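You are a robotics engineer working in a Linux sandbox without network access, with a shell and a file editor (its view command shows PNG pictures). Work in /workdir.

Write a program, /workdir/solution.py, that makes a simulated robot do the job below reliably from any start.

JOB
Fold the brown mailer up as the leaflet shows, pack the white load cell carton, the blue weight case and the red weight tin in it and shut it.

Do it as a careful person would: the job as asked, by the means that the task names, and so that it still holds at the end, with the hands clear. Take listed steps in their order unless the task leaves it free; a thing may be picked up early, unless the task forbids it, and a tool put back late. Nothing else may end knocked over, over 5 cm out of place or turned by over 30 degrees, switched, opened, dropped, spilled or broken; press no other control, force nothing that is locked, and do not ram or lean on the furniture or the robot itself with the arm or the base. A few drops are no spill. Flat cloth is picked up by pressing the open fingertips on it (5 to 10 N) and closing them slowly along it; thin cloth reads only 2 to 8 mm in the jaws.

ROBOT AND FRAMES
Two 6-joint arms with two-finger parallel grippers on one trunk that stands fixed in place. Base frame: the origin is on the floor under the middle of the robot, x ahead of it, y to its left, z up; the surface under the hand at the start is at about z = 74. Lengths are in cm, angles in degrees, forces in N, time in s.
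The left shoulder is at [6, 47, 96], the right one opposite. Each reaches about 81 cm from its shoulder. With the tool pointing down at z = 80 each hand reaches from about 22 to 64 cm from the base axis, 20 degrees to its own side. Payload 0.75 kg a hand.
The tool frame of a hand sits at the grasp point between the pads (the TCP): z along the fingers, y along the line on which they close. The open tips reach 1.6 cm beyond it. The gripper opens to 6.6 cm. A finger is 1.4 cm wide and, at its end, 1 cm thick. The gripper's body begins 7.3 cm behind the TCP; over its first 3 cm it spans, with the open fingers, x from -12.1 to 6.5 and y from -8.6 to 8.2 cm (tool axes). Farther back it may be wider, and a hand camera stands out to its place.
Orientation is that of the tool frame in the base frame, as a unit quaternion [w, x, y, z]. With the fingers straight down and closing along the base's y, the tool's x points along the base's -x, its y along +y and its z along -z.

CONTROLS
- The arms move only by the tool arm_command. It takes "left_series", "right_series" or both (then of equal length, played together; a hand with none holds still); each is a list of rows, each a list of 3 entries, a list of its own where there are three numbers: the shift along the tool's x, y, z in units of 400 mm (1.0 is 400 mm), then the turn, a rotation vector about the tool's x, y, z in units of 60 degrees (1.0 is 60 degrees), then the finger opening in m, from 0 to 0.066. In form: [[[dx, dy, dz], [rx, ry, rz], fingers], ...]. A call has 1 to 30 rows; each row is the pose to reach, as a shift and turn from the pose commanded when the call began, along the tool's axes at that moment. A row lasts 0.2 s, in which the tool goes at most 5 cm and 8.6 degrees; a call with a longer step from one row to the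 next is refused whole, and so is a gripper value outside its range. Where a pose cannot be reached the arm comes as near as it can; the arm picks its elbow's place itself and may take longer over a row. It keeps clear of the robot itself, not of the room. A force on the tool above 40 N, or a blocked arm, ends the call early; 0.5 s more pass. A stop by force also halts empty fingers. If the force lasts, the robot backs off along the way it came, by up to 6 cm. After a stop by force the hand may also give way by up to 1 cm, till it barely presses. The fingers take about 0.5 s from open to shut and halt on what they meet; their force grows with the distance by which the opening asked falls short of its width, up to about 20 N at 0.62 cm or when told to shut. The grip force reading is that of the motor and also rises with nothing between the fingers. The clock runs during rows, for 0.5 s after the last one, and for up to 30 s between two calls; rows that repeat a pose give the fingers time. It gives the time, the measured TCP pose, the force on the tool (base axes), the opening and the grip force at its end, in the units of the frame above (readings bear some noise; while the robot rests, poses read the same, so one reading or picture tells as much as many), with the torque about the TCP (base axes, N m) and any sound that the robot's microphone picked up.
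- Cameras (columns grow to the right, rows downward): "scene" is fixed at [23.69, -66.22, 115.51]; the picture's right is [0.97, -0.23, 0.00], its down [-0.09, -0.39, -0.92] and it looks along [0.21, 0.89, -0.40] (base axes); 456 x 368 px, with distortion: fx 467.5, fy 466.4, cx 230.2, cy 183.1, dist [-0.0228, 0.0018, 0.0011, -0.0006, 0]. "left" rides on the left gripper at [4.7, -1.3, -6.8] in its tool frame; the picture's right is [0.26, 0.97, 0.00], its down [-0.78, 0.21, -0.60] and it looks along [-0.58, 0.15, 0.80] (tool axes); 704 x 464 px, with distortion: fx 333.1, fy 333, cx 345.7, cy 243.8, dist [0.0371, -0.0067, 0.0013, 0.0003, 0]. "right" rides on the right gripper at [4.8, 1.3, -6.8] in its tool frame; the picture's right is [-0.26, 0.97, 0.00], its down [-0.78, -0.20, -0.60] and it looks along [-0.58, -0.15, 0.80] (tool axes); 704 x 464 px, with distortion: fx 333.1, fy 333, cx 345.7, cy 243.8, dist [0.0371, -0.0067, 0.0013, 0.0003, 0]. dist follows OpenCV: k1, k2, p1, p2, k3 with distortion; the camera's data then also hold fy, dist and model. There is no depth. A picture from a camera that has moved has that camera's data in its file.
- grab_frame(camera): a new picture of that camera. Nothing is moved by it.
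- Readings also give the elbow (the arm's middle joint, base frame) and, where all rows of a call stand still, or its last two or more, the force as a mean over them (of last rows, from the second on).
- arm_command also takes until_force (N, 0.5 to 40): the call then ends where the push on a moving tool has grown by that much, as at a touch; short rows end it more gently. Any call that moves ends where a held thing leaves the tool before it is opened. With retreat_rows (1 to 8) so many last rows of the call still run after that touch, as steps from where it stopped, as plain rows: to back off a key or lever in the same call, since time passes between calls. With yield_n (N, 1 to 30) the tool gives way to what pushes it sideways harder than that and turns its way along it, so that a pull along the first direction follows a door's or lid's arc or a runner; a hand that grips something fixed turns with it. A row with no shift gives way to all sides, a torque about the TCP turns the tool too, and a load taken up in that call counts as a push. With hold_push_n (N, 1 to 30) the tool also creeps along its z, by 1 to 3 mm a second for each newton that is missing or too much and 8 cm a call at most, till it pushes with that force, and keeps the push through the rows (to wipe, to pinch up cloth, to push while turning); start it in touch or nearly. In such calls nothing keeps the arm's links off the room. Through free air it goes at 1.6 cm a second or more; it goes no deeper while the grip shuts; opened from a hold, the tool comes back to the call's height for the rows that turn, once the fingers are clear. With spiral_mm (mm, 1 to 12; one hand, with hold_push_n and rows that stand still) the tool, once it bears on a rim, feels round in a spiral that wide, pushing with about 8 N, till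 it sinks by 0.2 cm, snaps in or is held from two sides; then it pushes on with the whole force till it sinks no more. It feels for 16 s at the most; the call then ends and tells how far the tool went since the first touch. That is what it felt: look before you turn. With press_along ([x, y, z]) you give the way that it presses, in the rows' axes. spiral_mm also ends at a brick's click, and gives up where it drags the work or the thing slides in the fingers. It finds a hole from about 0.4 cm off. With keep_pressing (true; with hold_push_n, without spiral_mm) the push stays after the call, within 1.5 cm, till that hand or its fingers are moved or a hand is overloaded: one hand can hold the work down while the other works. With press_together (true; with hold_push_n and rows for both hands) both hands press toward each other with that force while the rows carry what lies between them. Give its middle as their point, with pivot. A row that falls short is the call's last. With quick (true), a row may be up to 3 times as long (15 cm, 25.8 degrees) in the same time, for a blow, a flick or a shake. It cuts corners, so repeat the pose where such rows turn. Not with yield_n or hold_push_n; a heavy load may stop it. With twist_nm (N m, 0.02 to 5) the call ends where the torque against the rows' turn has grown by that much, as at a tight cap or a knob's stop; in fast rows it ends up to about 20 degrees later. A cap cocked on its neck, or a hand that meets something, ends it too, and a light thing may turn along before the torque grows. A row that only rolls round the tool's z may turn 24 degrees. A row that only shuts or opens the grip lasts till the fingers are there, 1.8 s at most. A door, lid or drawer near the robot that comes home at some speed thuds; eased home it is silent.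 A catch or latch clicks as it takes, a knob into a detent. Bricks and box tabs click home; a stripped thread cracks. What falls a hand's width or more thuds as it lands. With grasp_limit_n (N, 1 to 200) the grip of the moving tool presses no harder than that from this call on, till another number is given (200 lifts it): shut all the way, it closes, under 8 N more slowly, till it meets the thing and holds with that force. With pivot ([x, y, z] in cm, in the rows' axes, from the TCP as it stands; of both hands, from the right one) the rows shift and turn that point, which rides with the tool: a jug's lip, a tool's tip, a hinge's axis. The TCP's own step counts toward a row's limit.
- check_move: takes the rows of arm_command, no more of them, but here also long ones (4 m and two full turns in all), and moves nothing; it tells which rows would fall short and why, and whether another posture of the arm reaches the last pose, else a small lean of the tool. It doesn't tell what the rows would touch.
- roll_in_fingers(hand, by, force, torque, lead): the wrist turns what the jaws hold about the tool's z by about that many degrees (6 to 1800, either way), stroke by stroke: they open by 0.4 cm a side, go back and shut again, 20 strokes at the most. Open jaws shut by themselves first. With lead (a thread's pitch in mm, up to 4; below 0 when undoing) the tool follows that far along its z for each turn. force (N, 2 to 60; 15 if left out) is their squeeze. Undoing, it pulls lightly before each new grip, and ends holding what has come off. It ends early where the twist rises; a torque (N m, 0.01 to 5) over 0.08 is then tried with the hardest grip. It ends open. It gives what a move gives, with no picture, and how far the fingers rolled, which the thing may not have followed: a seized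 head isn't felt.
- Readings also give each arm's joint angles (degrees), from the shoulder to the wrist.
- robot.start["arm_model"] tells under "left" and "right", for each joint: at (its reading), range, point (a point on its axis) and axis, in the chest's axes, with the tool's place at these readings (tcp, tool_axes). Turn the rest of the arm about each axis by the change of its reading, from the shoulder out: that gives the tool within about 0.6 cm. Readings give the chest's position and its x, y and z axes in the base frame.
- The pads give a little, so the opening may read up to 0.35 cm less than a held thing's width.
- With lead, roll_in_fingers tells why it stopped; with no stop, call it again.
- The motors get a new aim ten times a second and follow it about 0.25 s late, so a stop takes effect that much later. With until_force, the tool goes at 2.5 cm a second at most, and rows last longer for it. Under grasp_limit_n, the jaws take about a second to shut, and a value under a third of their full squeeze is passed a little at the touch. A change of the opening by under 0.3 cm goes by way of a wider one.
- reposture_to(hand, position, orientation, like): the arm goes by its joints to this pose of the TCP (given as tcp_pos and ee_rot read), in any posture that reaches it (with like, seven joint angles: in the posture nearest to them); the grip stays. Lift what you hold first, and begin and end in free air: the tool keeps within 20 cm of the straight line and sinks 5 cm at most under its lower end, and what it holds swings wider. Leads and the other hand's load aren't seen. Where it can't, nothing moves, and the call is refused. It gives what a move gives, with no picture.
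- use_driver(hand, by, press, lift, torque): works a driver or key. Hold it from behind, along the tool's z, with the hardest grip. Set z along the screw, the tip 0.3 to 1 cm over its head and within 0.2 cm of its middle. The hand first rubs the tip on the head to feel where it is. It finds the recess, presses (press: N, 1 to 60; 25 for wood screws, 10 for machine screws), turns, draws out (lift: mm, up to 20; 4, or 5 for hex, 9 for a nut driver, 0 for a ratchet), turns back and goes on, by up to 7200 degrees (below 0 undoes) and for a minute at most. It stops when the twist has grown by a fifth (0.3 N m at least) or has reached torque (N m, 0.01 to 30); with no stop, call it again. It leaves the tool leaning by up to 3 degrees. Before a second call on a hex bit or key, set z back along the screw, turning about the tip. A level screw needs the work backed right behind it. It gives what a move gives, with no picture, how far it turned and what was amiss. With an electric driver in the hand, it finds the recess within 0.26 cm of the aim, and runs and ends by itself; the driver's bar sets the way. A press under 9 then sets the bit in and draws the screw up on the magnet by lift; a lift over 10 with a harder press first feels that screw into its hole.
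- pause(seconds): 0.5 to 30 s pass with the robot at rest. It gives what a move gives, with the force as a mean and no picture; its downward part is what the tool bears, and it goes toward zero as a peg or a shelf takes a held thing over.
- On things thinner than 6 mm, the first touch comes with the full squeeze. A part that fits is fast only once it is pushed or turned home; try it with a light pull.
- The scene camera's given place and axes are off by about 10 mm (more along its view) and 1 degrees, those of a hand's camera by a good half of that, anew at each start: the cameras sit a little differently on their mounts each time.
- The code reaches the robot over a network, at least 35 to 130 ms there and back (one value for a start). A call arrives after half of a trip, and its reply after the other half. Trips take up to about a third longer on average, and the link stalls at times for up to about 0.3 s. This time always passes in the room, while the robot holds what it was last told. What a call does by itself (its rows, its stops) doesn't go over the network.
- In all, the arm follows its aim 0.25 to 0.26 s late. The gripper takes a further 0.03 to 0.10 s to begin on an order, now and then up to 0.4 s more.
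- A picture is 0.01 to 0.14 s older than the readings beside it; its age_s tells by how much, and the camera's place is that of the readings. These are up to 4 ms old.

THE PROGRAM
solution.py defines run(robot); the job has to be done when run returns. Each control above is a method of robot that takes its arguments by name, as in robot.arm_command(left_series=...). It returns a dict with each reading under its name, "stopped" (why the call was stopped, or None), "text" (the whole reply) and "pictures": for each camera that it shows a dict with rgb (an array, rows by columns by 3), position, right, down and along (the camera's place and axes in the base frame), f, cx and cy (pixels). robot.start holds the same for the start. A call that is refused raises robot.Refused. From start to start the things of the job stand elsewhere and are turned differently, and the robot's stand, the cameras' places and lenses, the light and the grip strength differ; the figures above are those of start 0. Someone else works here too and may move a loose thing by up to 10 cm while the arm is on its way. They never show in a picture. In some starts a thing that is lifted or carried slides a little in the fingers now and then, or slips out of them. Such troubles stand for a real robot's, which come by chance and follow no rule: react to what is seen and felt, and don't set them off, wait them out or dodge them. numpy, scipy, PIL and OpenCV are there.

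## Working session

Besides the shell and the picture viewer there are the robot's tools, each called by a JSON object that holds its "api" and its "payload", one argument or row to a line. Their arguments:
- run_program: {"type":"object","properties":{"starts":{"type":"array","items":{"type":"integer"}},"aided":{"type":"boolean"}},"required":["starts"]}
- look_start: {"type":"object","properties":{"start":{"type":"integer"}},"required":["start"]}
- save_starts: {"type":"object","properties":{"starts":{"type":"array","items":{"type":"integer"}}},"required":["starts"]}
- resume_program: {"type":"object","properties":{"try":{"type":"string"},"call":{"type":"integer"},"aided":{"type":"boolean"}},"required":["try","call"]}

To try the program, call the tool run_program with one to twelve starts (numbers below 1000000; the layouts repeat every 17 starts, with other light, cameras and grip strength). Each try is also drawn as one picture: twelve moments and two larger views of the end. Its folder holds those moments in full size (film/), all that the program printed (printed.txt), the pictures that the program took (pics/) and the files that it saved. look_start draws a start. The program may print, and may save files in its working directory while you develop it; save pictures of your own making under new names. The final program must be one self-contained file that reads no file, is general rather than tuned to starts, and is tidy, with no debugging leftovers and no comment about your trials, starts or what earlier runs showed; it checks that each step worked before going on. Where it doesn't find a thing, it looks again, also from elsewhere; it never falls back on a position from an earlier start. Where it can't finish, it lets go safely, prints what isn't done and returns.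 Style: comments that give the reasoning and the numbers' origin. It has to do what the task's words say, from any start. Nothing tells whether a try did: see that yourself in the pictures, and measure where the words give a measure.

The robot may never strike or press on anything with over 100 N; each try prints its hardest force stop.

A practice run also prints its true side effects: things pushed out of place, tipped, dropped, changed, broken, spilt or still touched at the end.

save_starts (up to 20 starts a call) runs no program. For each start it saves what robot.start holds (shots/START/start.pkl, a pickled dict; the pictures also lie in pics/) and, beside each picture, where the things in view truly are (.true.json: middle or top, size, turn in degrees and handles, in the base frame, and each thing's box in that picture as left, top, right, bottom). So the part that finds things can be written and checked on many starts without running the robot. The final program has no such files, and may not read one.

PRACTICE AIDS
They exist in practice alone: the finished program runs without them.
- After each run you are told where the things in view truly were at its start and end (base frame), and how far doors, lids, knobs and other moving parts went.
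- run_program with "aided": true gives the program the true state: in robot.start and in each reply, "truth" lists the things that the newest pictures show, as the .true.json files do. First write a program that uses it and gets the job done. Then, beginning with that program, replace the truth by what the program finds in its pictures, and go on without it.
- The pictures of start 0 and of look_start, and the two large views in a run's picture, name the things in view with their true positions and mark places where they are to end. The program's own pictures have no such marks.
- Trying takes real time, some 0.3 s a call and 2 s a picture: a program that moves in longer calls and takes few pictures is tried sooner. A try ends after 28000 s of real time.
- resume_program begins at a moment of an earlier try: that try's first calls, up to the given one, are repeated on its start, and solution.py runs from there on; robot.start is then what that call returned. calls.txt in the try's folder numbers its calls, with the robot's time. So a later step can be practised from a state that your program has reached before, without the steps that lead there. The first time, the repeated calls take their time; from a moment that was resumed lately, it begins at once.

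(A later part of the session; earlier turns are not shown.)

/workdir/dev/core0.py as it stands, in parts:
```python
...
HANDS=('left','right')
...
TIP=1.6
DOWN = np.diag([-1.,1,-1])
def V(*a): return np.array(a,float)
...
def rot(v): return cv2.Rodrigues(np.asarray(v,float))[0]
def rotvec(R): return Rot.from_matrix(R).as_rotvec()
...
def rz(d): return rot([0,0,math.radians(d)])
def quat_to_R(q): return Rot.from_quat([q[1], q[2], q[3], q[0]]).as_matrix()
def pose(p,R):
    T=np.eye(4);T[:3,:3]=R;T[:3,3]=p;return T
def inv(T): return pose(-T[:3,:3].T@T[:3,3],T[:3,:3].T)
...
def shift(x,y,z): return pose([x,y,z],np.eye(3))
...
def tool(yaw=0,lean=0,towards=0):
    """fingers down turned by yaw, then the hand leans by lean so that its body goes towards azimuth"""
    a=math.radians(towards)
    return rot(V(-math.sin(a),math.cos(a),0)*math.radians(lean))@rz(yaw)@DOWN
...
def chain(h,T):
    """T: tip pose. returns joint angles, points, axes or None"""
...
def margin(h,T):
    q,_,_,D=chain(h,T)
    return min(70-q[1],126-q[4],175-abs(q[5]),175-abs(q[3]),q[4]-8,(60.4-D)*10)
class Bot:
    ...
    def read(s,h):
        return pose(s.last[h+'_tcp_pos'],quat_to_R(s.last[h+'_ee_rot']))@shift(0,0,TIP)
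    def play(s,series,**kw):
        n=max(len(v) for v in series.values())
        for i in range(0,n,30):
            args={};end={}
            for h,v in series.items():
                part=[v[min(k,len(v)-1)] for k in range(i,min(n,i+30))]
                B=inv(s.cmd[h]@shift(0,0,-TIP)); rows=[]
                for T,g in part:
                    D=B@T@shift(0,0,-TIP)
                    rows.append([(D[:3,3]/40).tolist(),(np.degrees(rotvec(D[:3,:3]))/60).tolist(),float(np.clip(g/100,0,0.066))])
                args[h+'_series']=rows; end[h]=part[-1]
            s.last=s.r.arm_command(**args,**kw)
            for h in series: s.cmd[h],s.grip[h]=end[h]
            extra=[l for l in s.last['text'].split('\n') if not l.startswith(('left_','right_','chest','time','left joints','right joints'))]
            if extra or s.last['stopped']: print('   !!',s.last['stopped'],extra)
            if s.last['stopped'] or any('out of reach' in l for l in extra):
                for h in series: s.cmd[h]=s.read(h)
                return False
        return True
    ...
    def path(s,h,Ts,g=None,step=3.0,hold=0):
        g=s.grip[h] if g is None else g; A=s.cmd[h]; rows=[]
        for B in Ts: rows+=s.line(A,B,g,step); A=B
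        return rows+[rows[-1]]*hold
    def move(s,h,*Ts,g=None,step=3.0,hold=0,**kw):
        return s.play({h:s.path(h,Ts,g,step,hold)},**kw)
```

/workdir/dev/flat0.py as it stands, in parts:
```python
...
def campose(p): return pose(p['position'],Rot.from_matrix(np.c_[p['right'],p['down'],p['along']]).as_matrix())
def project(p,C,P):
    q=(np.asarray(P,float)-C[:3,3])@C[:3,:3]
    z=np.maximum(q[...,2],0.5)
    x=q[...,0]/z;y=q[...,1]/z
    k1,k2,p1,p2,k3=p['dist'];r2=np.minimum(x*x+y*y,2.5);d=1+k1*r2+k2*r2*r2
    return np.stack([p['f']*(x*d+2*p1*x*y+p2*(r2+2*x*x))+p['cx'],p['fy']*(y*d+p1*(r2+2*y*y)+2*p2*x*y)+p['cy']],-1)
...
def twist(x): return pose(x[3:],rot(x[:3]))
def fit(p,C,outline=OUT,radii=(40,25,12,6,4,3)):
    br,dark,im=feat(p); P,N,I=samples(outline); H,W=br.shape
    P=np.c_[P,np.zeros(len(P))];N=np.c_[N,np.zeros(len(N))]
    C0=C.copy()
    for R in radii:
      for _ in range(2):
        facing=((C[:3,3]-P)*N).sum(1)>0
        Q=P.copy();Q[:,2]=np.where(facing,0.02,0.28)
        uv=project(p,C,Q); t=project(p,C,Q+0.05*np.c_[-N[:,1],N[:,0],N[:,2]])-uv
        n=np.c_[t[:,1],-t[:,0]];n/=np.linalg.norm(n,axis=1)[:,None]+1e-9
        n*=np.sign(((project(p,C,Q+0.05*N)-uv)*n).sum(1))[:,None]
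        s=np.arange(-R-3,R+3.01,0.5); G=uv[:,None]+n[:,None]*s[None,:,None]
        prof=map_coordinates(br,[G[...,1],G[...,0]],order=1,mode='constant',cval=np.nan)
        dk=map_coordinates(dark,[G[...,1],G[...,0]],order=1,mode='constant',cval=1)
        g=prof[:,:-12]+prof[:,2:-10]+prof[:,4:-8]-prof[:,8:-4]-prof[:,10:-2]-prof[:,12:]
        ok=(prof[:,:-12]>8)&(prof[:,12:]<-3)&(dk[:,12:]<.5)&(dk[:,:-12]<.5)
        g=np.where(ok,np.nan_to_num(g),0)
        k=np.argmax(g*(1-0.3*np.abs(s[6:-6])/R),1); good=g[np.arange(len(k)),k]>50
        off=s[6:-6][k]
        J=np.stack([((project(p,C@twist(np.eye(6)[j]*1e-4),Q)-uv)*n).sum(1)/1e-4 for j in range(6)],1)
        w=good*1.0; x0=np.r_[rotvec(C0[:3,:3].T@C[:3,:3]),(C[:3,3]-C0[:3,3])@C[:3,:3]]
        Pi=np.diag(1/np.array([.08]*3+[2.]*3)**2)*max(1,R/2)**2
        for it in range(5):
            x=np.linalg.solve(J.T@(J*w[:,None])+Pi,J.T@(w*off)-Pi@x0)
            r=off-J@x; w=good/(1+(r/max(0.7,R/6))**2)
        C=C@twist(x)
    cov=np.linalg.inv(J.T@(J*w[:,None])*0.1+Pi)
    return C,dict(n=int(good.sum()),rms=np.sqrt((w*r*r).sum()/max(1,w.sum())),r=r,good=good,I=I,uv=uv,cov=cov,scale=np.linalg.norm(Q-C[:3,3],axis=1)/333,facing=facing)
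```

View /workdir/pics/m.png

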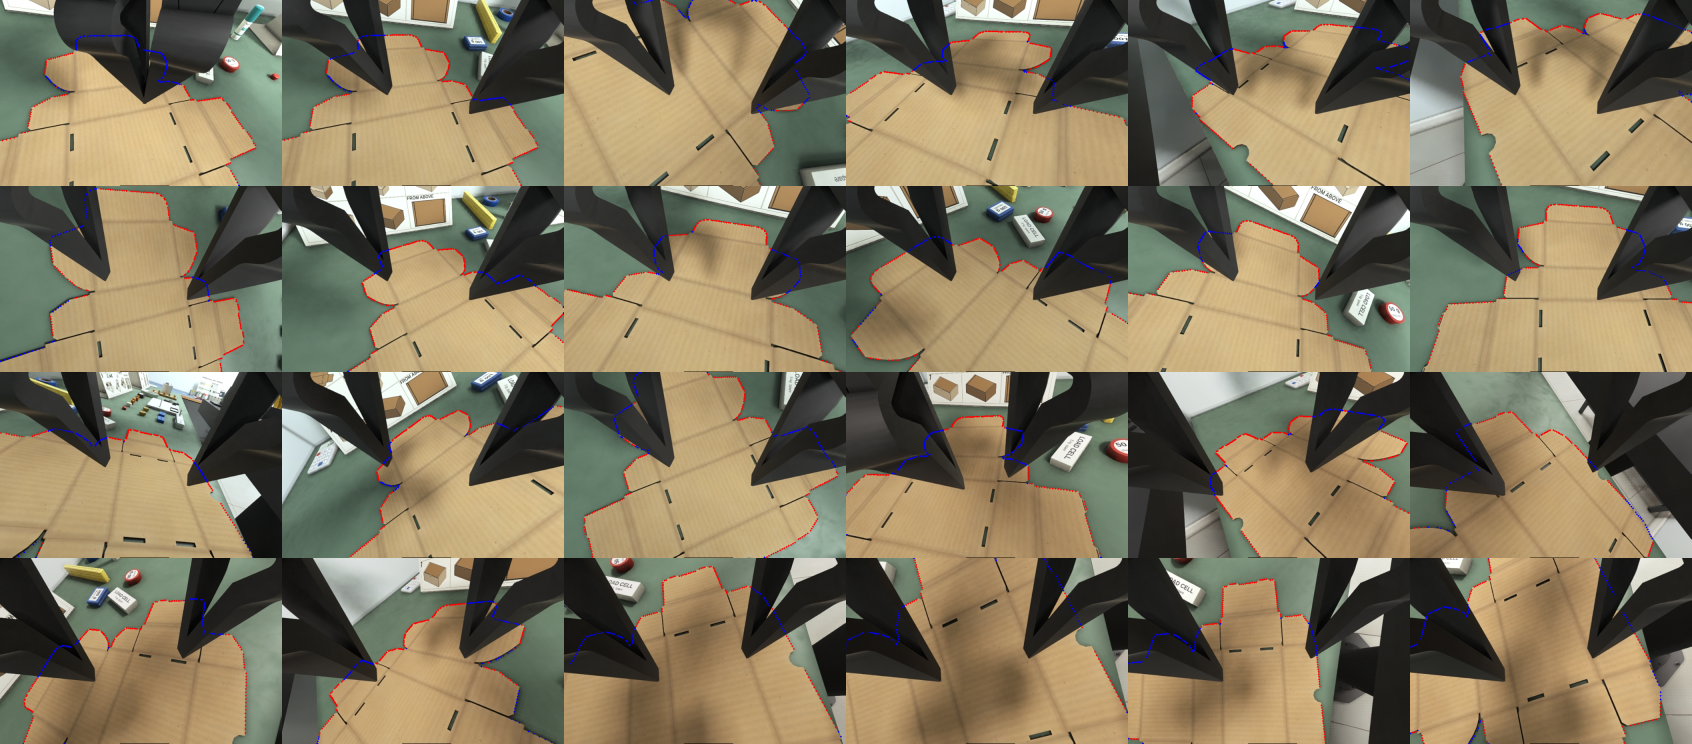

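```bash
cd /workdir; python3 - <<'EOF'
s=open('dev/flat0.py').read()
s=s.replace("        off=s[6:-6][k]\n","""        dp=np.maximum(np.nan_to_num(prof[:,:-1]-prof[:,1:]),0)**2; sm=(s[1:]+s[:-1])/2
        off=s[6:-6][k]
        for _ in range(2):
            ww=dp*(np.abs(sm[None]-off[:,None])<2.6); off=(ww*sm).sum(1)/(ww.sum(1)+1e-9)
""")
open('dev/flat0.py','w').write(s)
EOF
python3 dev/t1.py | tail -1
cat > dev/t2.py <<'EOF'
import sys,pickle; sys.path.insert(0,'dev')
from flat0 import *
from scipy.optimize import least_squares
np.set_printoptions(suppress=True,linewidth=170,precision=2)
F=pickle.load(open('dev/fit4.pkl','rb'))
def grav(h,T):
    q,P,A,_=chain(h,T); z=T[:3,2]
    ms=[(0.8,(P[1]+P[2])/2,2),(0.75,(P[2]+P[3])/2,3),(0.85,P[4]+z*9.5-T[:3,0]*1.5,6)]
    tau=np.zeros(6)
    for m,c,upto in ms:
        for j in range(upto): tau[j]+=np.cross((c-P[j])/100,V(0,0,-9.81*m))@A[j]
    return tau
def true(h,T,dq):
    q,P,A,_=chain(h,T); D=np.eye(4)
    for j in range(6):
        R=rot(A[j]*np.radians(dq[j])); D=D@pose(P[j]-R@P[j],R)
    return D@T
for h in HANDS:
    D=[f for f in F if f[0]==h and f[6]>60]
    taus=np.array([grav(h,f[1]) for f in D])
    qs=np.array([chain(h,f[1])[0] for f in D]); dirs=np.sign(np.r_[qs[:1]*0,np.diff(qs,axis=0)])
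    for name,use in [('off',0),('off+grav',1),('off+grav+sign',2),('+dir',3),('+base',4)]:
        def res(x,show=False):
            out=[];e=[]
            for (c,T,Tt,C0,Cw,cov,n,rms),tau,dr in zip(D,taus,dirs):
                dq=x[:6]+(x[12:18]*tau if use>0 else 0)+(x[18:24]*np.tanh(tau/0.15) if use>1 else 0)+(x[24:30]*dr if use==3 else 0)
                B=twist(np.r_[np.radians(x[30:33]),x[33:36]]) if use==4 else np.eye(4)
                C=shift(35,0,74)@B@shift(-35,0,-74)@true(h,T,dq)@inv(T)@C0@twist(np.r_[np.radians(x[6:9]),x[9:12]])
                E=inv(Cw)@C; d=np.r_[rotvec(E[:3,:3]),E[:3,3]]
                cv=cov*4+np.diag([0.002]*3+[0.05]*3)**2
                out.append(np.linalg.cholesky(np.linalg.inv(cv)).T@d)
                tip=inv(C0)@T[:,3]; e.append(np.r_[(C@tip-Cw@tip)[:3],np.degrees(Cw[:3,:3]@d[:3])])
            if show: return np.array(e)
            return np.r_[np.concatenate(out),x/np.r_[[3]*6,[1]*3,[.6]*3,[1.5]*6,[1]*6,[1]*6,[1]*6]]
        s=least_squares(res,np.zeros(36),loss='soft_l1')
        e=res(s.x,True)
        print(h,name,'cost %.0f'%s.cost,'rms',np.sqrt((e**2).mean(0)),'\n   off',s.x[:6],'cam',s.x[6:12],'\n   comp',s.x[12:18],'sgn',s.x[18:24],'dir/base',s.x[24:30] if use==3 else s.x[30:])
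EOF
python3 dev/t2.py
```

```text
[-11.35   1.05] 0.00; [-11.15   8.5 ] 0.00; [-10.95  11.05] 0.02; [-9.55 13.65] -0.01; [-5.78 13.2 ] -0.03; [-5.35 14.6 ] 0.01; [-5.05 20.78] -0.01; [-3.9 21.1] -0.05; [-2.   20.78] -0.00; [ 2.1 21.1] -0.03; [ 4.   20.78] 0.01; [ 5.05 20.78] 0.01; [ 5.78 14.6 ] -0.01; [ 6.3  13.65] 0.01; [ 9.6  13.65] 0.02; [11.05 11.05] -0.02; [11.75  8.4 ] -0.08; [12.05  9.2 ] -0.10; [12.7 10.1] -0.03; [14.2 11.3] -0.00; [16.25 12.55] 0.01; [20.   12.55] -0.00; [22.35  7.25] -0.01; [25.3   7.25] 0.01; [26.2   7.07] 0.01; [26.93  6.58] 0.01; [27.42  5.85] 0.01; [27.6   4.95] -0.01; [27.6  0. ] -0.01; [27.6  -4.95] -0.00; [27.42 -5.85] 0.01; [26.93 -6.58] 0.01; [26.2  -7.07] 0.01; [25.3  -7.25] -0.00; [21.75 -7.7 ] -0.01; [ 20.   -12.55] 0.01; [ 16.25 -12.55] 0.01; [ 14.2 -11.3] -0.03; [ 12.7 -10.1] -0.10; [12.05 -9.2 ] -0.10; [11.2 -8.5] -0.02; [ 11.05 -11.05] 0.02; [  9.6  -13.65] 0.01; [  5.78 -13.2 ] -0.02; [  5.35 -14.6 ] 0.01; [  5.05 -20.78] 0.01; [  3.9 -21.1] -0.03; [  2.   -20.78] 0.00; [ -2.1 -21.1] -0.04; [ -4.   -20.78] -0.01; [ -5.05 -20.78] 0.00; [ -5.78 -14.6 ] -0.03; [ -6.3  -13.65] -0.00; [ -9.55 -13.65] 0.04; [-10.95 -11.05] 0.00; [-11.35  -8.5 ] -0.00; left off cost 32 rms [0.1  0.14 0.07 0.26 0.21 0.14] 
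   off [ 0.84  0.6  -1.35 -1.25  2.67 -0.17] cam [ 0.1   0.1  -0.07  0.27 -0.41 -1.31] 
   comp [0. 0. 0. 0. 0. 0.] sgn [0. 0. 0. 0. 0. 0.] dir/base [0. 0. 0. 0. 0. 0.]
left off+grav cost 23 rms [0.07 0.14 0.05 0.3  0.18 0.14] 
   off [ 0.83  1.56 -1.68 -1.25  2.83 -0.18] cam [ 0.03  0.05 -0.14  0.31 -0.38 -1.4 ] 
   comp [ 0.   -0.08 -0.01 -0.3   0.5   0.37] sgn [0. 0. 0. 0. 0. 0.] dir/base [0. 0. 0. 0. 0. 0.]
left off+grav+sign cost 22 rms [0.07 0.14 0.05 0.3  0.19 0.13] 
   off [ 0.83  1.4  -1.54 -1.24  2.86 -0.18] cam [ 0.03  0.04 -0.14  0.31 -0.39 -1.38] 
   comp [ 0.   -0.08 -0.01 -0.4   0.55  0.06] sgn [ 0.    0.14 -0.15  0.04 -0.    0.19] dir/base [0. 0. 0. 0. 0. 0.]
left +dir cost 20 rms [0.06 0.13 0.05 0.29 0.17 0.13] 
   off [ 0.85  1.44 -1.67 -1.27  2.76 -0.15] cam [ 0.01  0.05 -0.13  0.3  -0.37 -1.43] 
   comp [-0.   -0.09  0.06 -0.63  0.31  0.03] sgn [-0.    0.15 -0.16  0.15 -0.01  0.09] dir/base [-0.03  0.01  0.02  0.05 -0.03 -0.02]
left +base cost 8 rms [0.04 0.06 0.04 0.11 0.08 0.07] 
   off [ 0.48 -0.1  -0.64 -1.23  2.44 -0.71] cam [-0.11  0.03 -0.17  0.29 -0.5  -1.4 ] 
   comp [-0.   -0.    0.14  0.46  0.26  0.01] sgn [ 0.   -0.01 -0.07 -0.03 -0.05  0.04] dir/base [-0.21  0.14 -0.29  0.53 -0.11 -0.08]
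right off cost 20 rms [0.1  0.1  0.05 0.21 0.25 0.12] 
   off [ 0.94 -0.41  0.41 -1.1  -1.59  2.66] cam [-0.21  0.17  0.55 -0.37 -0.16 -0.42] 
   comp [0. 0. 0. 0. 0. 0.] sgn [0. 0. 0. 0. 0. 0.] dir/base [0. 0. 0. 0. 0. 0.]
right off+grav cost 17 rms [0.08 0.1  0.05 0.22 0.2  0.11] 
   off [ 0.96 -0.9  -0.04 -1.11 -1.61  2.68] cam [-0.19  0.17  0.56 -0.37 -0.2  -0.32] 
   comp [ 0.    0.03  0.18  0.35 -0.07 -0.22] sgn [0. 0. 0. 0. 0. 0.] dir/base [0. 0. 0. 0. 0. 0.]
right off+grav+sign cost 17 rms [0.08 0.1  0.06 0.22 0.2  0.11] 
   off [ 0.96 -0.78 -0.06 -1.11 -1.62  2.7 ] cam [-0.2   0.17  0.55 -0.37 -0.19 -0.33] 
   comp [ 0.    0.03  0.18  0.69 -0.2  -0.02] sgn [ 0.   -0.08 -0.01 -0.1   0.04 -0.09] dir/base [0. 0. 0. 0. 0. 0.]
right +dir cost 16 rms [0.08 0.1  0.05 0.22 0.19 0.11] 
   off [ 0.96 -0.81  0.12 -1.11 -1.66  2.7 ] cam [-0.19  0.17  0.55 -0.37 -0.19 -0.33] 
   comp [-0.    0.03  0.14  0.7  -0.08 -0.01] sgn [ 0.   -0.09  0.01 -0.09  0.03 -0.07] dir/base [-0.01 -0.03 -0.05 -0.01 -0.01 -0.  ]
right +base cost 5 rms [0.05 0.04 0.04 0.1  0.11 0.07] 
   off [ 0.54  0.63 -0.71 -1.22 -1.33  1.99] cam [-0.03  0.14  0.46 -0.39  0.02 -0.54] 
   comp [ 0.   -0.01  0.07  0.14 -0.01 -0.  ] sgn [ 0.    0.07 -0.08 -0.    0.   -0.06] dir/base [ 0.46 -0.11 -0.46 -0.54  0.17  0.27]
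```

```bash
cd /workdir; cat > dev/t3.py <<'EOF'
import sys,pickle; sys.path.insert(0,'dev')
from flat0 import *
L=pickle.load(open('runs/004_start4/log.pkl','rb'))
cam={'left':[-0.11,0.03,-0.17,0.29,-0.5,-1.4],'right':[-0.03,0.14,0.46,-0.39,0.02,-0.54]}
ims=[]
for i in (0,1,2,29,30,31):
    c,p,r,cmd=L[i]
    T=pose(r[c+'_tcp_pos'],quat_to_R(r[c+'_ee_rot']))@shift(0,0,TIP)
    x=np.array(cam[c]); C=inv(T)@campose(p)@twist(np.r_[np.radians(x[:3]),x[3:]])
    print((inv(T)@campose(p))[:3].round(3).tolist())
    w=r[c+'_gripper_width']/2
    im=cv2.resize((255*(p['rgb']/255)**.6).astype(np.uint8),None,fx=2,fy=2,interpolation=cv2.INTER_CUBIC)
    for sy in(1,-1):
        uv=project(p,C,[[3.0,sy*w,-5.5],[.6,sy*w,0],[-.6,sy*w,0],[-3,sy*w,-5.5]])*2+.5
        cv2.polylines(im,[uv.round().astype(np.int32)],False,(255,0,0),1)
    ims.append(im[220:640,300:1200,::-1])
cv2.imwrite('pics/m.png',np.hstack([np.vstack(ims[:3]),np.vstack(ims[3:])]))
EOF
python3 dev/t3.py
```

```text
[[0.258, -0.775, -0.577, 4.75], [0.966, 0.207, 0.153, -1.245], [0.001, -0.597, 0.802, -8.266]]
[[0.258, -0.775, -0.576, 4.75], [0.966, 0.207, 0.153, -1.245], [0.001, -0.596, 0.803, -8.266]]
[[0.258, -0.775, -0.577, 4.747], [0.966, 0.207, 0.153, -1.261], [0.001, -0.597, 0.802, -8.253]]
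[[-0.254, -0.776, -0.577, 4.766], [0.967, -0.203, -0.152, 1.2], [0.001, -0.597, 0.802, -8.312]]
[[-0.254, -0.777, -0.576, 4.759], [0.967, -0.203, -0.152, 1.197], [0.001, -0.596, 0.803, -8.313]]
[[-0.255, -0.776, -0.576, 4.759], [0.967, -0.204, -0.153, 1.239], [0.001, -0.596, 0.803, -8.33]]
```

View /workdir/pics/m.png

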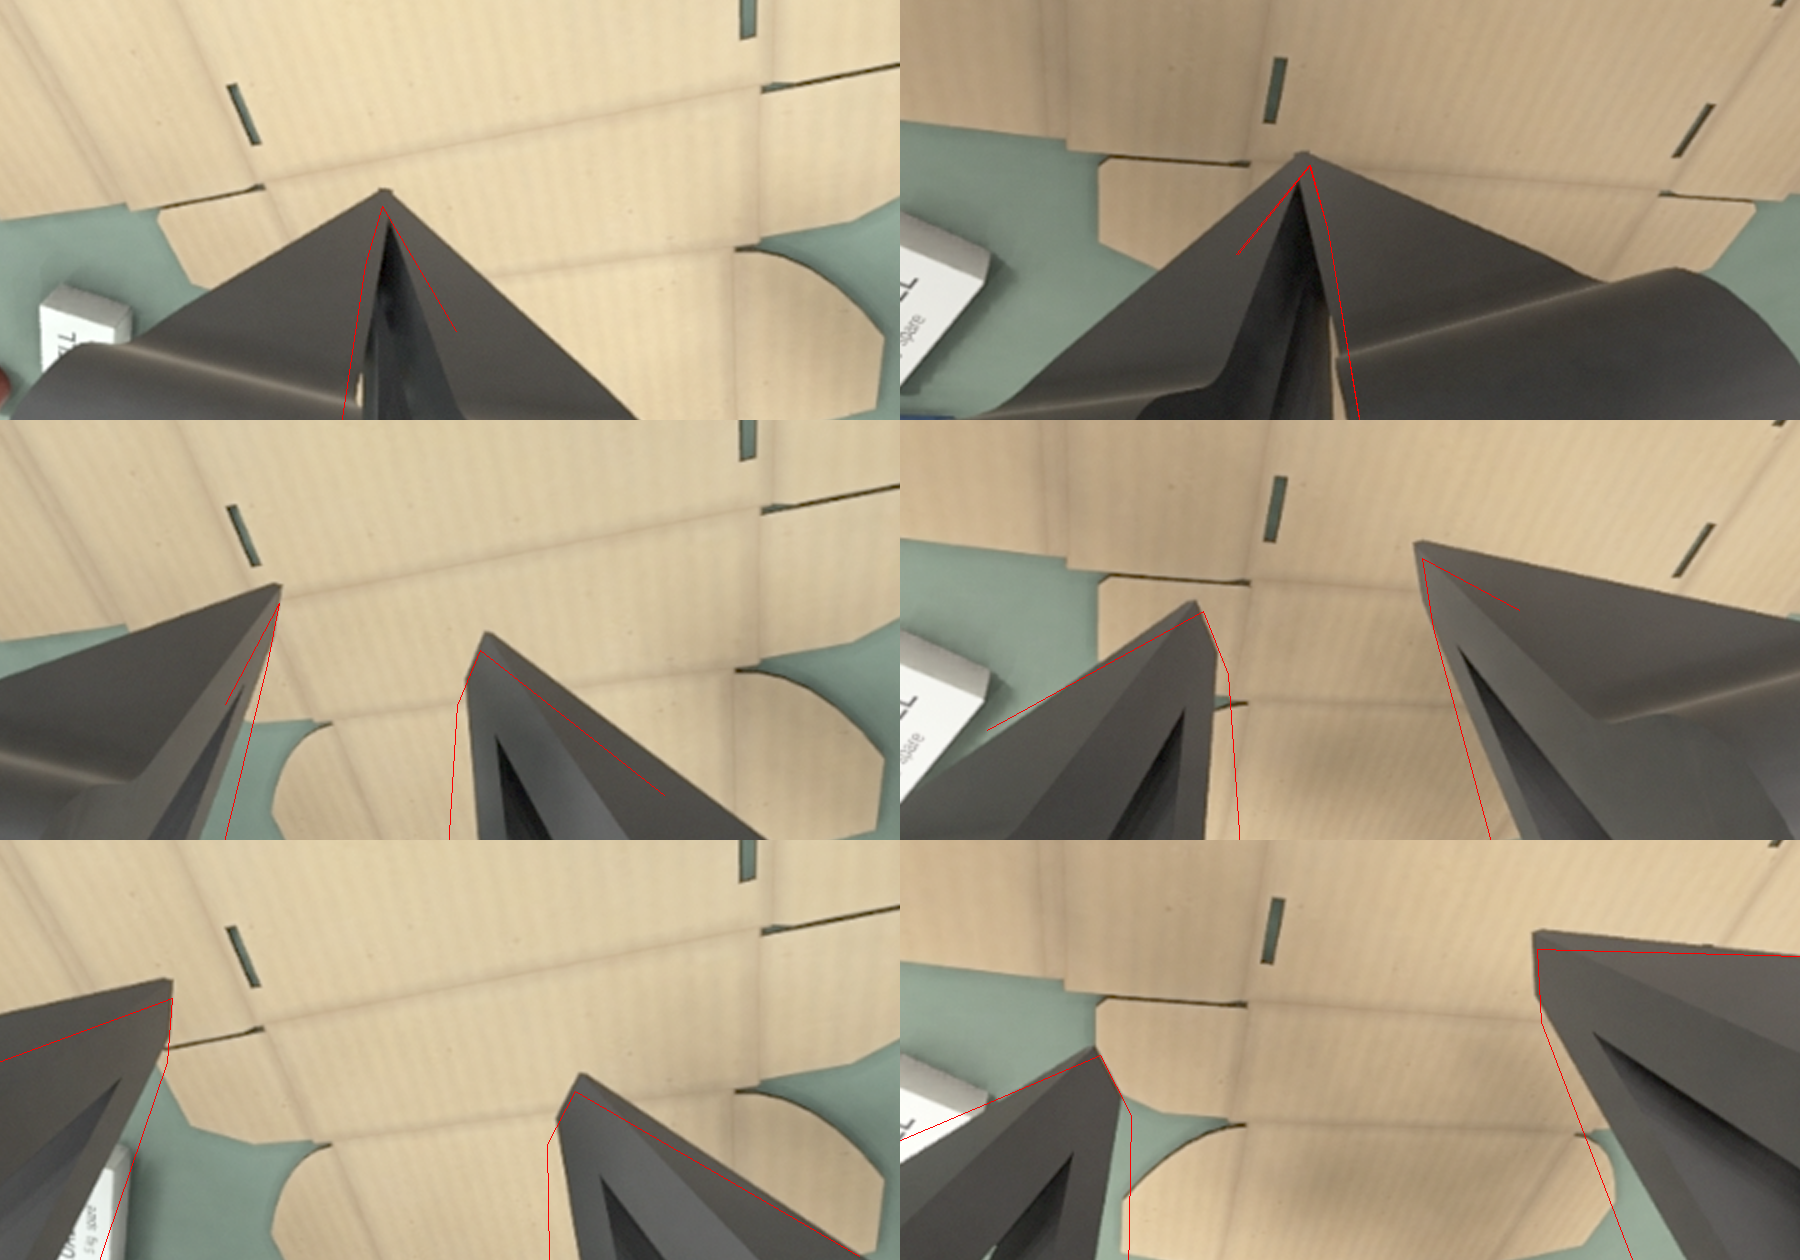

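```bash
cd /workdir; cat > dev/exp_common.py <<'EOF'
import pickle
np.set_printoptions(suppress=True,linewidth=170,precision=2)
def twist(x): return pose(x[3:],rot(x[:3]))
CAL={'left':([0.48,-0.1,-0.64-0.25,-1.23,2.44,-0.71],[-0.21,0.14,-0.29,0.53,-0.11,-0.08]),'right':([0.54,0.63,-0.71-0.12,-1.22,-1.33,1.99],[0.46,-0.11,-0.46,-0.54,0.17,0.27])}
def true_of(h,T):
    q,P,A,_=chain(h,T); D=np.eye(4); dq,bb=CAL[h]
    for j in range(6):
        R=rot(A[j]*np.radians(dq[j])); D=D@pose(P[j]-R@P[j],R)
    return shift(35,0,74)@twist(np.r_[np.radians(bb[:3]),bb[3:]])@shift(-35,0,-74)@D@T
def read_of(h,T):
    X=T
    for _ in range(4): X=T@inv(true_of(h,X))@X
    return X
SH={'front wall':'F','back wall':'B','lid':'lid','tuck flap':'tuck'}
class Exp(Bot):
    def __init__(s,robot):
        super().__init__(robot); s.M=np.eye(4); s.upd(robot.start); s.log=[]
    def upd(s,r):
        for t in r.get('truth',[]):
            if t['name']=='brown mailer': s.M=pose([*t['centre'][:2],74],rz(t['yaw']+90)); s.tilt=t['tilt']
    def at(s,h): return inv(s.M0)@true_of(h,s.read(h))
    def W(s,h,p,R): return read_of(h,s.M0@pose(p,R))
    def say(s,label,h):
        r=s.last; s.upd(r); a={}
        for t in r.get('truth',[]):
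            if 'now' in t and abs(t['now'])>0.5:
                n=t['name'][13:]; a[SH.get(n,''.join(w[0] for w in n.split()))]=t['now']
        D=inv(s.M0)@s.M
        print(f"{r['time_s']:6.1f} {label:10s}",h[0],'tip',s.at(h)[:3,3],'lag',(s.cmd[h]-s.read(h))[:3,3],'F',r[h+'_force'],'w',r[h+'_gripper_width'],'M',D[:2,3],round(math.degrees(math.atan2(D[1,0],D[0,0]))),s.tilt,a)
    def shot(s,c):
        r=s.r.grab_frame(camera=c); s.log.append((c,r['pictures'][c],{k:v for k,v in s.last.items() if k!='pictures'},r.get('truth')))
        s.last['truth']=r.get('truth')
    def go(s,h,p,R,g=None,step=3.0,hold=0,**kw):
        T=s.W(h,p,R); m=margin(h,T)
        if m<0: print('   margin',h,p,chain(h,T)[0],chain(h,T)[3])
        return s.move(h,T,g=g,step=step,hold=hold,**kw)
    def save(s): pickle.dump(s.log,open('log.pkl','wb'))
EOF
cat dev/core0.py dev/exp_common.py > solution.py; cat >> solution.py <<'EOF'
def run(robot):
    b=Exp(robot); b.M0=b.M.copy()
    b.go('left',[0,22,12],tool(0,35,90),g=0)
    Rr=tool(-13,25,-110)
    b.go('right',[0,-4,6],Rr,g=4)
    for z in (2,1,0.6,0.3,0,-0.3,-0.6,-1.0,-1.5):
        b.go('right',[0,-4,z],Rr,hold=1); b.say('down %.1f'%z,'right')
    Rl=tool(0,35,90)
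    b.go('left',[0,22.5,4],Rl); b.shot('scene')
    for z in (1,0.5,0.2,0,-0.3,-0.6):
        b.go('left',[0,22.5,z],Rl,hold=1); b.say('down %.1f'%z,'left')
    b.shot('left')
    for y in (21.5,21,20.5,20,19.5):
        b.go('left',[0,y,-0.6],Rl,hold=1,step=0.5); b.say('in %.1f'%y,'left')
    b.shot('left');b.shot('scene')
    for y,z in ((19.3,0.5),(19,1.5),(18.6,3),(18,4.5),(17,6)):
        b.go('left',[0,y,z],Rl,hold=1,step=0.5); b.say('up %.1f'%z,'left')
    b.shot('left');b.shot('scene')
    b.save()
EOF
```

```text
(no output)
```

{"api": "run_program", "payload": {
  "starts": [4],
  "aided": true
}}

```text
start 4: the program ran to its end; ended at 38 s after 34 calls; force stops 8, the hardest at 61 N; side effects: order box is still touched; picture: runs/005_start4/film.png
truly, at the start (base frame, cm): brown mailer middle [34.8, 8.3, 74.1], turned -77.0 degrees; white load cell carton middle [52.6, -9.3, 74.8], turned 161.0 degrees; brown mailer inside top [35.2, 8.4, 74.3], turned -77.0 degrees; blue weight case middle [61.7, -8.8, 74.8], turned 97.0 degrees; red weight tin middle [54.4, -17.0, 74.8], turned -71.0 degrees; brown mailer left back ear middle [40.5, 20.9, 74.1], turned to 0.0 degrees (shut 90.0, open 0.0); brown mailer left outer wall middle [32.1, 19.8, 74.1], turned to -0.0 degrees (shut 90.0, open 0.0); brown mailer left wall top middle [31.4, 22.9, 74.1], turned to 0.0 degrees (shut 90.0, open 0.0); brown mailer back wall middle [43.1, 10.3, 74.1], turned to -0.0 degrees (shut 90.0, open 0.0); brown mailer left inner wall middle [30.6, 26.0, 74.1], turned to 0.0 degrees (shut 90.0, open 0.0); brown mailer left lid wing middle [49.1, 21.8, 74.1], turned to 0.0 degrees (shut 90.0, open 0.0); blue spacer middle [36.5, -29.0,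 74.6], turned -86.0 degrees; brown mailer left front ear middle [24.1, 17.1, 74.1], turned to -0.0 degrees (shut 90.0, open 0.0); thumb nut middle [44.0, -29.0, 74.7], turned 0.0 degrees; brown mailer lid middle [51.3, 12.2, 74.1], turned to -0.0 degrees (shut 90.0, open 0.0); brown mailer right inner wall middle [38.9, -9.4, 74.1], turned to 0.0 degrees (shut 90.0, open 0.0)
truly, at the end (base frame, cm): brown mailer middle [35.5, 9.2, 74.1], turned -77.0 degrees; white load cell carton middle [52.6, -9.3, 74.8], turned 161.0 degrees; brown mailer inside top [35.9, 9.3, 74.3], turned -77.0 degrees; blue weight case middle [61.7, -8.8, 74.8], turned 97.0 degrees; red weight tin middle [54.4, -17.0, 74.8], turned -71.0 degrees; brown mailer left inner wall middle [31.5, 26.9, 74.2], turned to -0.0 degrees (shut 90.0, open 0.0); brown mailer left wall top middle [32.2, 23.8, 74.2], turned to 0.0 degrees (shut 90.0, open 0.0); brown mailer right outer wall middle [38.2, -2.2, 74.2], turned to 0.0 degrees (shut 90.0, open 0.0); brown mailer left outer wall middle [32.9, 20.7, 74.2], turned to 0.0 degrees (shut 90.0, open 0.0); brown mailer front wall middle [27.2, 7.3, 74.2], turned to 0.1 degrees (shut 90.0, open 0.0); brown mailer back wall middle [43.9, 11.2, 74.1], turned to -0.0 degrees (shut 90.0, open 0.0); brown mailer right wall top middle [38.9, -5.4, 74.2], turned to 0.0 degrees (shut 90.0, open 0.0); brown mailer right front ear middle [29.8, -3.4, 74.2], turned to 0.0 degrees (shut 90.0, open 0.0); brown mailer right back ear middle [46.2, 0.4, 74.2], turned to 0.1 degrees (shut 90.0, open 0.0); brown mailer left front ear middle [24.9, 18.0, 74.2], turned to -0.0 degrees (shut 90.0, open 0.0); brown mailer right inner wall middle [39.6, -8.5, 74.2], turned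 to -0.0 degrees (shut 90.0, open 0.0)
truly, parts that move: brown mailer left back ear turns from 90 (shut) to 0 (open) degrees: 0 at the start, 0 to 0 on the way, 0 at the end; brown mailer left outer wall turns from 90 (shut) to 0 (open) degrees: -0 at the start, -0 to 0.6 on the way, 0 at the end; brown mailer left wall top turns from 90 (shut) to 0 (open) degrees: 0 at the start, 0 to 0 on the way, 0 at the end; brown mailer back wall turns from 90 (shut) to 0 (open) degrees: -0 at the start, -0 to -0 on the way, -0 at the end; brown mailer left inner wall turns from 90 (shut) to 0 (open) degrees: 0 at the start, 0 to 0 on the way, -0 at the end; brown mailer left lid wing turns from 90 (shut) to 0 (open) degrees: 0 at the start, 0 to 0 on the way, 0 at the end; brown mailer left front ear turns from 90 (shut) to 0 (open) degrees: -0 at the start, -0 to -0 on the way, -0 at the end; brown mailer lid turns from 90 (shut) to 0 (open) degrees: -0 at the start, -0 to -0 on the way, -0 at the end
 47 N (the readings are from after the stop); the commanded pose is now the measured one ['stops so far: 5, the hardest at 58 N', 'stopped in row 3 (left hand): the force on the tool passed its limit at 47 N (the readings are from after the stop); the commanded pose is now the measured one']
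  26.2 in 20.5    l tip [-0.09 22.04  0.61] lag [0. 0. 0.] F [-2.9, 3.8, 10.7] w 0.01 M [0.81 0.84] 0 0 {}
   !! stopped in row 4 (left hand): the force on the tool passed its limit at 58 N (the readings are from after the stop); the commanded pose is now the measured one ['stops so far: 6, the hardest at 58 N', 'stopped in row 4 (left hand): the force on the tool passed its limit at 58 N (the readings are from after the stop); the commanded pose is now the measured one']
  27.4 in 20.0    l tip [-0.07 22.02  0.62] lag [0. 0. 0.] F [-4.1, 3.7, 10.8] w 0.01 M [0.83 0.94] 0 0 {}
   !! stopped in row 4 (left hand): the force on the tool passed its limit at 61 N (the readings are from after the stop); the commanded pose is now the measured one ['stops so far: 7, the hardest at 61 N', 'stopped in row 4 (left hand): the force on the tool passed its limit at 61 N (the readings are from after the stop); the commanded pose is now the measured one']
  28.7 in 19.5    l tip [-0.06 22.02  0.62] lag [0. 0. 0.] F [-4.5, 4.0, 10.8] w 0.01 M [0.83 0.94] 0 0 {}
   !! stopped in row 5 (left hand): the force on the tool passed its limit at 53 N (the readings are from after the stop); the commanded pose is now the measured one ['stops so far: 8, the hardest at 61 N', 'stopped in row 5 (left hand): the force on the tool passed its limit at 53 N (the readings are from after the stop); the commanded pose is now the measured one']
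  30.5 up 0.5     l tip [-0.06 21.94  0.62] lag [0. 0. 0.] F [-3.1, 2.8, 7.6] w 0.01 M [0.83 0.94] 0 0 {}
   !! None ['stops so far: 8, the hardest at 61 N']
  32.7 up 1.5     l tip [-0.5  19.31  1.09] lag [ 0.57 -0.19  0.39] F [-0.8, 1.0, -4.7] w 0.01 M [0.88 0.72] 0 0 {}
   !! None ['stops so far: 8, the hardest at 61 N']
  34.4 up 3.0     l tip [-0.41 18.81  2.49] lag [ 0.47 -0.12  0.49] F [1.8, 0.0, -4.0] w 0.01 M [0.88 0.72] 0 0 {}
   !! None ['stops so far: 8, the hardest at 61 N']
  36.0 up 4.5     l tip [-0.39 18.28  3.95] lag [ 0.46 -0.2   0.53] F [-0.3, 0.2, -4.6] w 0.01 M [0.88 0.72] 0 0 {}
   !! None ['stops so far: 8, the hardest at 61 N']
  37.6 up 6.0     l tip [-0.4  17.35  5.48] lag [ 0.48 -0.26  0.51] F [0.7, 0.4, -3.2] w 0.01 M [0.88 0.72] 0 0 {}
```

```bash
cd /workdir; cut -c1-200 runs/005_start4/printed.txt | grep -v '!! None' | head -32
```

```text
   6.2 down 2.0   r tip [ 0.17 -4.01  2.41] lag [-0.17 -0.03 -0.4 ] F [0.8, 0.6, 3.1] w 4.0 M [0. 0.] 0 0 {}
   7.2 down 1.0   r tip [ 0.16 -4.    1.57] lag [-0.15 -0.03 -0.56] F [-2.5, -4.6, 5.8] w 4.0 M [0.02 0.1 ] 0 0 {}
   8.2 down 0.6   r tip [ 0.27 -3.9   1.51] lag [-0.25 -0.16 -0.89] F [-4.7, -8.1, 10.0] w 3.98 M [0.14 0.17] 0 0 {}
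   9.3 down 0.3   r tip [ 0.36 -3.85  1.49] lag [-0.32 -0.24 -1.18] F [-5.8, -8.7, 14.9] w 3.97 M [0.16 0.27] 0 0 {}
  10.3 down 0.0   r tip [ 0.43 -3.77  1.45] lag [-0.37 -0.33 -1.44] F [-6.0, -8.6, 15.8] w 3.97 M [0.28 0.34] 0 0 {}
  11.3 down -0.3  r tip [ 0.5  -3.72  1.46] lag [-0.42 -0.39 -1.74] F [-6.6, -9.0, 16.9] w 3.96 M [0.31 0.44] 0 0 {}
  12.3 down -0.6  r tip [ 0.6  -3.64  1.45] lag [-0.51 -0.49 -2.02] F [-4.9, -9.5, 20.2] w 3.96 M [0.43 0.52] 0 0 {}
  13.4 down -1.0  r tip [ 0.74 -3.5   1.43] lag [-0.61 -0.66 -2.4 ] F [-6.4, -11.1, 22.1] w 3.95 M [0.55 0.59] 0 0 {}
  14.4 down -1.5  r tip [ 0.86 -3.38  1.45] lag [-0.7  -0.82 -2.92] F [-6.8, -12.0, 25.6] w 3.95 M [0.69 0.76] 0 0 {'low': 0.6}
  17.0 down 1.0   l tip [-0.12 22.28  1.35] lag [ 0.06  0.23 -0.34] F [-3.3, 0.4, 3.9] w 0.01 M [0.69 0.76] 0 0 {'low': 0.6}
  18.0 down 0.5   l tip [-0.1  22.17  0.84] lag [ 0.01  0.33 -0.32] F [-3.5, -0.1, 3.1] w 0.01 M [0.79 0.74] 0 0 {'low': 0.6}
  19.1 down 0.2   l tip [-0.17 22.19  0.56] lag [ 0.09  0.33 -0.34] F [-5.2, 2.8, 9.8] w 0.01 M [0.79 0.74] 0 0 {'low': 0.6}
  20.1 down 0.0   l tip [-0.14 22.19  0.53] lag [ 0.05  0.34 -0.51] F [-12.2, 11.0, 26.4] w 0.01 M [0.79 0.74] 0 0 {'low': 0.6}
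   !! stopped in row 2 (left hand): the force on the tool passed its limit at 46 N (the readings are from after the stop); the commanded pose is now the measured one ['stops so far: 1, the hardest at 
  21.2 down -0.3  l tip [-0.11 21.98  0.68] lag [0. 0. 0.] F [-1.9, 0.5, 1.8] w 0.01 M [0.81 0.84] 0 0 {}
   !! stopped in row 2 (left hand): the force on the tool passed its limit at 44 N (the readings are from after the stop); the commanded pose is now the measured one ['stops so far: 2, the hardest at 
  22.3 down -0.6  l tip [-0.09 22.06  0.6 ] lag [0. 0. 0.] F [-5.0, 4.6, 14.3] w 0.01 M [0.81 0.84] 0 0 {}
   !! stopped in row 4 (left hand): the force on the tool passed its limit at 53 N (the readings are from after the stop); the commanded pose is now the measured one ['stops so far: 3, the hardest at 
  23.7 in 21.5    l tip [-0.09 22.05  0.61] lag [0. 0. 0.] F [-3.0, 3.8, 11.5] w 0.01 M [0.81 0.84] 0 0 {}
   !! stopped in row 4 (left hand): the force on the tool passed its limit at 58 N (the readings are from after the stop); the commanded pose is now the measured one ['stops so far: 4, the hardest at 
  25.0 in 21.0    l tip [-0.04 22.03  0.59] lag [0. 0. 0.] F [-13.4, 12.2, 26.7] w 0.01 M [0.81 0.84] 0 0 {}
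   !! stopped in row 3 (left hand): the force on the tool passed its limit at 47 N (the readings are from after the stop); the commanded pose is now the measured one ['stops so far: 5, the hardest at 
  26.2 in 20.5    l tip [-0.09 22.04  0.61] lag [0. 0. 0.] F [-2.9, 3.8, 10.7] w 0.01 M [0.81 0.84] 0 0 {}
   !! stopped in row 4 (left hand): the force on the tool passed its limit at 58 N (the readings are from after the stop); the commanded pose is now the measured one ['stops so far: 6, the hardest at 
  27.4 in 20.0    l tip [-0.07 22.02  0.62] lag [0. 0. 0.] F [-4.1, 3.7, 10.8] w 0.01 M [0.83 0.94] 0 0 {}
   !! stopped in row 4 (left hand): the force on the tool passed its limit at 61 N (the readings are from after the stop); the commanded pose is now the measured one ['stops so far: 7, the hardest at 
  28.7 in 19.5    l tip [-0.06 22.02  0.62] lag [0. 0. 0.] F [-4.5, 4.0, 10.8] w 0.01 M [0.83 0.94] 0 0 {}
   !! stopped in row 5 (left hand): the force on the tool passed its limit at 53 N (the readings are from after the stop); the commanded pose is now the measured one ['stops so far: 8, the hardest at 
  30.5 up 0.5     l tip [-0.06 21.94  0.62] lag [0. 0. 0.] F [-3.1, 2.8, 7.6] w 0.01 M [0.83 0.94] 0 0 {}
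  32.7 up 1.5     l tip [-0.5  19.31  1.09] lag [ 0.57 -0.19  0.39] F [-0.8, 1.0, -4.7] w 0.01 M [0.88 0.72] 0 0 {}
  34.4 up 3.0     l tip [-0.41 18.81  2.49] lag [ 0.47 -0.12  0.49] F [1.8, 0.0, -4.0] w 0.01 M [0.88 0.72] 0 0 {}
  36.0 up 4.5     l tip [-0.39 18.28  3.95] lag [ 0.46 -0.2   0.53] F [-0.3, 0.2, -4.6] w 0.01 M [0.88 0.72] 0 0 {}
```

```bash
cd /workdir; sed -i "s/if extra or s.last\['stopped'\]: print('   !!',s.last\['stopped'\],extra)/extra=[l for l in extra if not l.startswith('stops so far')]\n            if extra: print('   !!',[e[:170] for e in extra])/" dev/core0.py; cat dev/core0.py dev/exp_common.py > solution.py; cat >> solution.py <<'EOF'
def run(robot):
    b=Exp(robot); b.M0=b.M.copy()
    b.move('right',pose([30,-25,100],DOWN))
    b.go('left',[10,20,12],DOWN,g=0)
    for lean,to,g in [(0,0,0),(20,90,0),(40,90,0),(20,-90,0),(40,-90,0),(20,0,0),(40,180,0),(20,180,0),(0,0,4),(30,90,4)]:
        R=tool(0,lean,to); z0=1.5+g/2*math.sin(math.radians(lean))
        b.go('left',[12,18,z0+2],R,g=g); b.go('left',[12,18,z0],R,hold=1)
        b.go('left',[12,18,z0-2],R,step=0.15,until_force=4); b.say(f'{lean} {to} {g}','left')
        print('     lean',np.degrees(rotvec(b.at('left')[:3,:3]@R.T)))
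        if (lean,to) in [(0,0),(40,90)]: b.shot('left')
        b.go('left',[12,18,z0+2],R)
    b.save()
EOF
```

```text
(no output)
```

{"api": "run_program", "payload": {
  "starts": [4],
  "aided": true
}}

```text
start 4: the program ran to its end; ended at 69 s after 45 calls; force stops 0; side effects: none; picture: runs/006_start4/film.png
truly, at the start (base frame, cm): brown mailer middle [34.8, 8.3, 74.1], turned -77.0 degrees; white load cell carton middle [52.6, -9.3, 74.8], turned 161.0 degrees; brown mailer inside top [35.2, 8.4, 74.3], turned -77.0 degrees; blue weight case middle [61.7, -8.8, 74.8], turned 97.0 degrees; red weight tin middle [54.4, -17.0, 74.8], turned -71.0 degrees; brown mailer left back ear middle [40.5, 20.9, 74.1], turned to 0.0 degrees (shut 90.0, open 0.0); brown mailer left outer wall middle [32.1, 19.8, 74.1], turned to -0.0 degrees (shut 90.0, open 0.0); brown mailer left wall top middle [31.4, 22.9, 74.1], turned to 0.0 degrees (shut 90.0, open 0.0); brown mailer back wall middle [43.1, 10.3, 74.1], turned to -0.0 degrees (shut 90.0, open 0.0); brown mailer left inner wall middle [30.6, 26.0, 74.1], turned to 0.0 degrees (shut 90.0, open 0.0); brown mailer left lid wing middle [49.1, 21.8, 74.1], turned to 0.0 degrees (shut 90.0, open 0.0); blue spacer middle [36.5, -29.0, 74.6], turned -86.0 degrees; brown mailer left front ear middle [24.1, 17.1, 74.1], turned to -0.0 degrees (shut 90.0, open 0.0); thumb nut middle [44.0, -29.0, 74.7], turned 0.0 degrees; brown mailer lid middle [51.3, 12.2, 74.1], turned to -0.0 degrees (shut 90.0, open 0.0); brown mailer right inner wall middle [38.9, -9.4, 74.1], turned to 0.0 degrees (shut 90.0, open 0.0)
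truly, at the end (base frame, cm): brown mailer middle [34.8, 8.3, 74.1], turned -77.0 degrees; white load cell carton middle [52.6, -9.3, 74.8], turned 161.0 degrees; brown mailer inside top [35.2, 8.4, 74.3], turned -77.0 degrees; blue weight case middle [61.7, -8.8, 74.8], turned 97.0 degrees; red weight tin middle [54.4, -17.0, 74.8], turned -71.0 degrees; brown mailer left back ear middle [40.5, 20.9, 74.1], turned to 0.0 degrees (shut 90.0, open 0.0); brown mailer left lid wing middle [49.1, 21.8, 74.1], turned to 0.0 degrees (shut 90.0, open 0.0); brown mailer left inner wall middle [30.6, 26.0, 74.1], turned to 0.0 degrees (shut 90.0, open 0.0); brown mailer left wall top middle [31.4, 22.9, 74.1], turned to 0.0 degrees (shut 90.0, open 0.0); brown mailer left outer wall middle [32.1, 19.8, 74.1], turned to -0.0 degrees (shut 90.0, open 0.0); brown mailer back wall middle [43.1, 10.3, 74.1], turned to -0.0 degrees (shut 90.0, open 0.0); brown mailer lid middle [51.3, 12.2, 74.1], turned to -0.0 degrees (shut 90.0, open 0.0); brown mailer left front ear middle [24.1, 17.1, 74.1], turned to -0.0 degrees (shut 90.0, open 0.0); brown mailer tuck flap middle [59.1, 14.0, 74.1], turned to -0.0 degrees (shut 90.0, open 0.0); bar load cell middle [29.0, -33.5, 76.5], turned -90.0 degrees; blue spacer middle [36.5, -29.0, 74.6], turned -86.0 degrees
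truly, parts that move: brown mailer left back ear turns from 90 (shut) to 0 (open) degrees: 0 at the start, 0 to 0 on the way, 0 at the end; brown mailer left outer wall turns from 90 (shut) to 0 (open) degrees: -0 at the start, -0 to -0 on the way, -0 at the end; brown mailer left wall top turns from 90 (shut) to 0 (open) degrees: 0 at the start, 0 to 0 on the way, 0 at the end; brown mailer back wall turns from 90 (shut) to 0 (open) degrees: -0 at the start, -0 to -0 on the way, -0 at the end; brown mailer left inner wall turns from 90 (shut) to 0 (open) degrees: 0 at the start, 0 to 0 on the way, 0 at the end; brown mailer left lid wing turns from 90 (shut) to 0 (open) degrees: 0 at the start, 0 to 0 on the way, 0 at the end; brown mailer left front ear turns from 90 (shut) to 0 (open) degrees: -0 at the start, -0 to -0 on the way, -0 at the end; brown mailer lid turns from 90 (shut) to 0 (open) degrees: -0 at the start, -0 to -0 on the way, -0 at the end
 0.] F [-2.8, 1.5, 3.9] w 0.0 M [0. 0.] 0 0 {}
     lean [-1.03 -0.41 -0.06]
   !! ["stopped in row 10 (left hand): the force on the tool changed by as much as was asked; the commanded pose now lies on the row's line, as far along as the tool got"]
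  21.5 40 90 0    l tip [11.81 17.89  0.75] lag [0. 0. 0.] F [-3.6, 3.5, 5.5] w 0.0 M [0. 0.] 0 0 {}
     lean [-0.34 -0.08 -0.04]
   !! ["stopped in row 11 (left hand): the force on the tool changed by as much as was asked; the commanded pose now lies on the row's line, as far along as the tool got"]
  28.6 20 -90 0   l tip [12.3  18.23  0.51] lag [0. 0. 0.] F [-1.6, 0.0, 0.6] w 0.0 M [0. 0.] 0 0 {}
     lean [ 0.64 -0.09  0.16]
   !! ["stopped in row 10 (left hand): the force on the tool changed by as much as was asked; the commanded pose now lies on the row's line, as far along as the tool got"]
  34.6 40 -90 0   l tip [11.97 18.09  0.73] lag [0. 0. 0.] F [-0.3, -0.4, 2.4] w 0.0 M [0. 0.] 0 0 {}
     lean [0.22 0.16 0.04]
   !! ["stopped in row 14 (left hand): the force on the tool changed by as much as was asked; the commanded pose now lies on the row's line, as far along as the tool got"]
  41.7 20 0 0     l tip [12.23 17.74  0.4 ] lag [0. 0. 0.] F [7.2, -2.1, 2.8] w 0.0 M [0. 0.] 0 0 {}
     lean [-0.5  -0.58  0.01]
   !! ["stopped in row 11 (left hand): the force on the tool changed by as much as was asked; the commanded pose now lies on the row's line, as far along as the tool got"]
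  48.8 40 180 0   l tip [11.83 18.22  0.66] lag [0. 0. 0.] F [-1.4, 1.2, 3.6] w 0.0 M [0. 0.] 0 0 {}
     lean [ 0.04  0.07 -0.06]
   !! ["stopped in row 12 (left hand): the force on the tool changed by as much as was asked; the commanded pose now lies on the row's line, as far along as the tool got"]
  54.9 20 180 0   l tip [11.93 17.88  0.46] lag [0. 0. 0.] F [1.3, 0.7, 0.7] w 0.0 M [0. 0.] 0 0 {}
     lean [ 0.06  0.13 -0.25]
   !! ["stopped in row 13 (left hand): the force on the tool changed by as much as was asked; the commanded pose now lies on the row's line, as far along as the tool got"]
  61.4 0 0 4      l tip [11.97 18.08  0.22] lag [0. 0. 0.] F [-2.1, 1.1, 3.3] w 4.0 M [0. 0.] 0 0 {}
     lean [-0.02  0.08  0.11]
   !! ["stopped in row 11 (left hand): the force on the tool changed by as much as was asked; the commanded pose now lies on the row's line, as far along as the tool got"]
  67.8 30 90 4    l tip [12.04 17.71  1.66] lag [0. 0. 0.] F [-0.3, -1.6, 0.9] w 3.96 M [0. 0.] 0 0 {}
     lean [-0.16  0.01 -0.  ]
```

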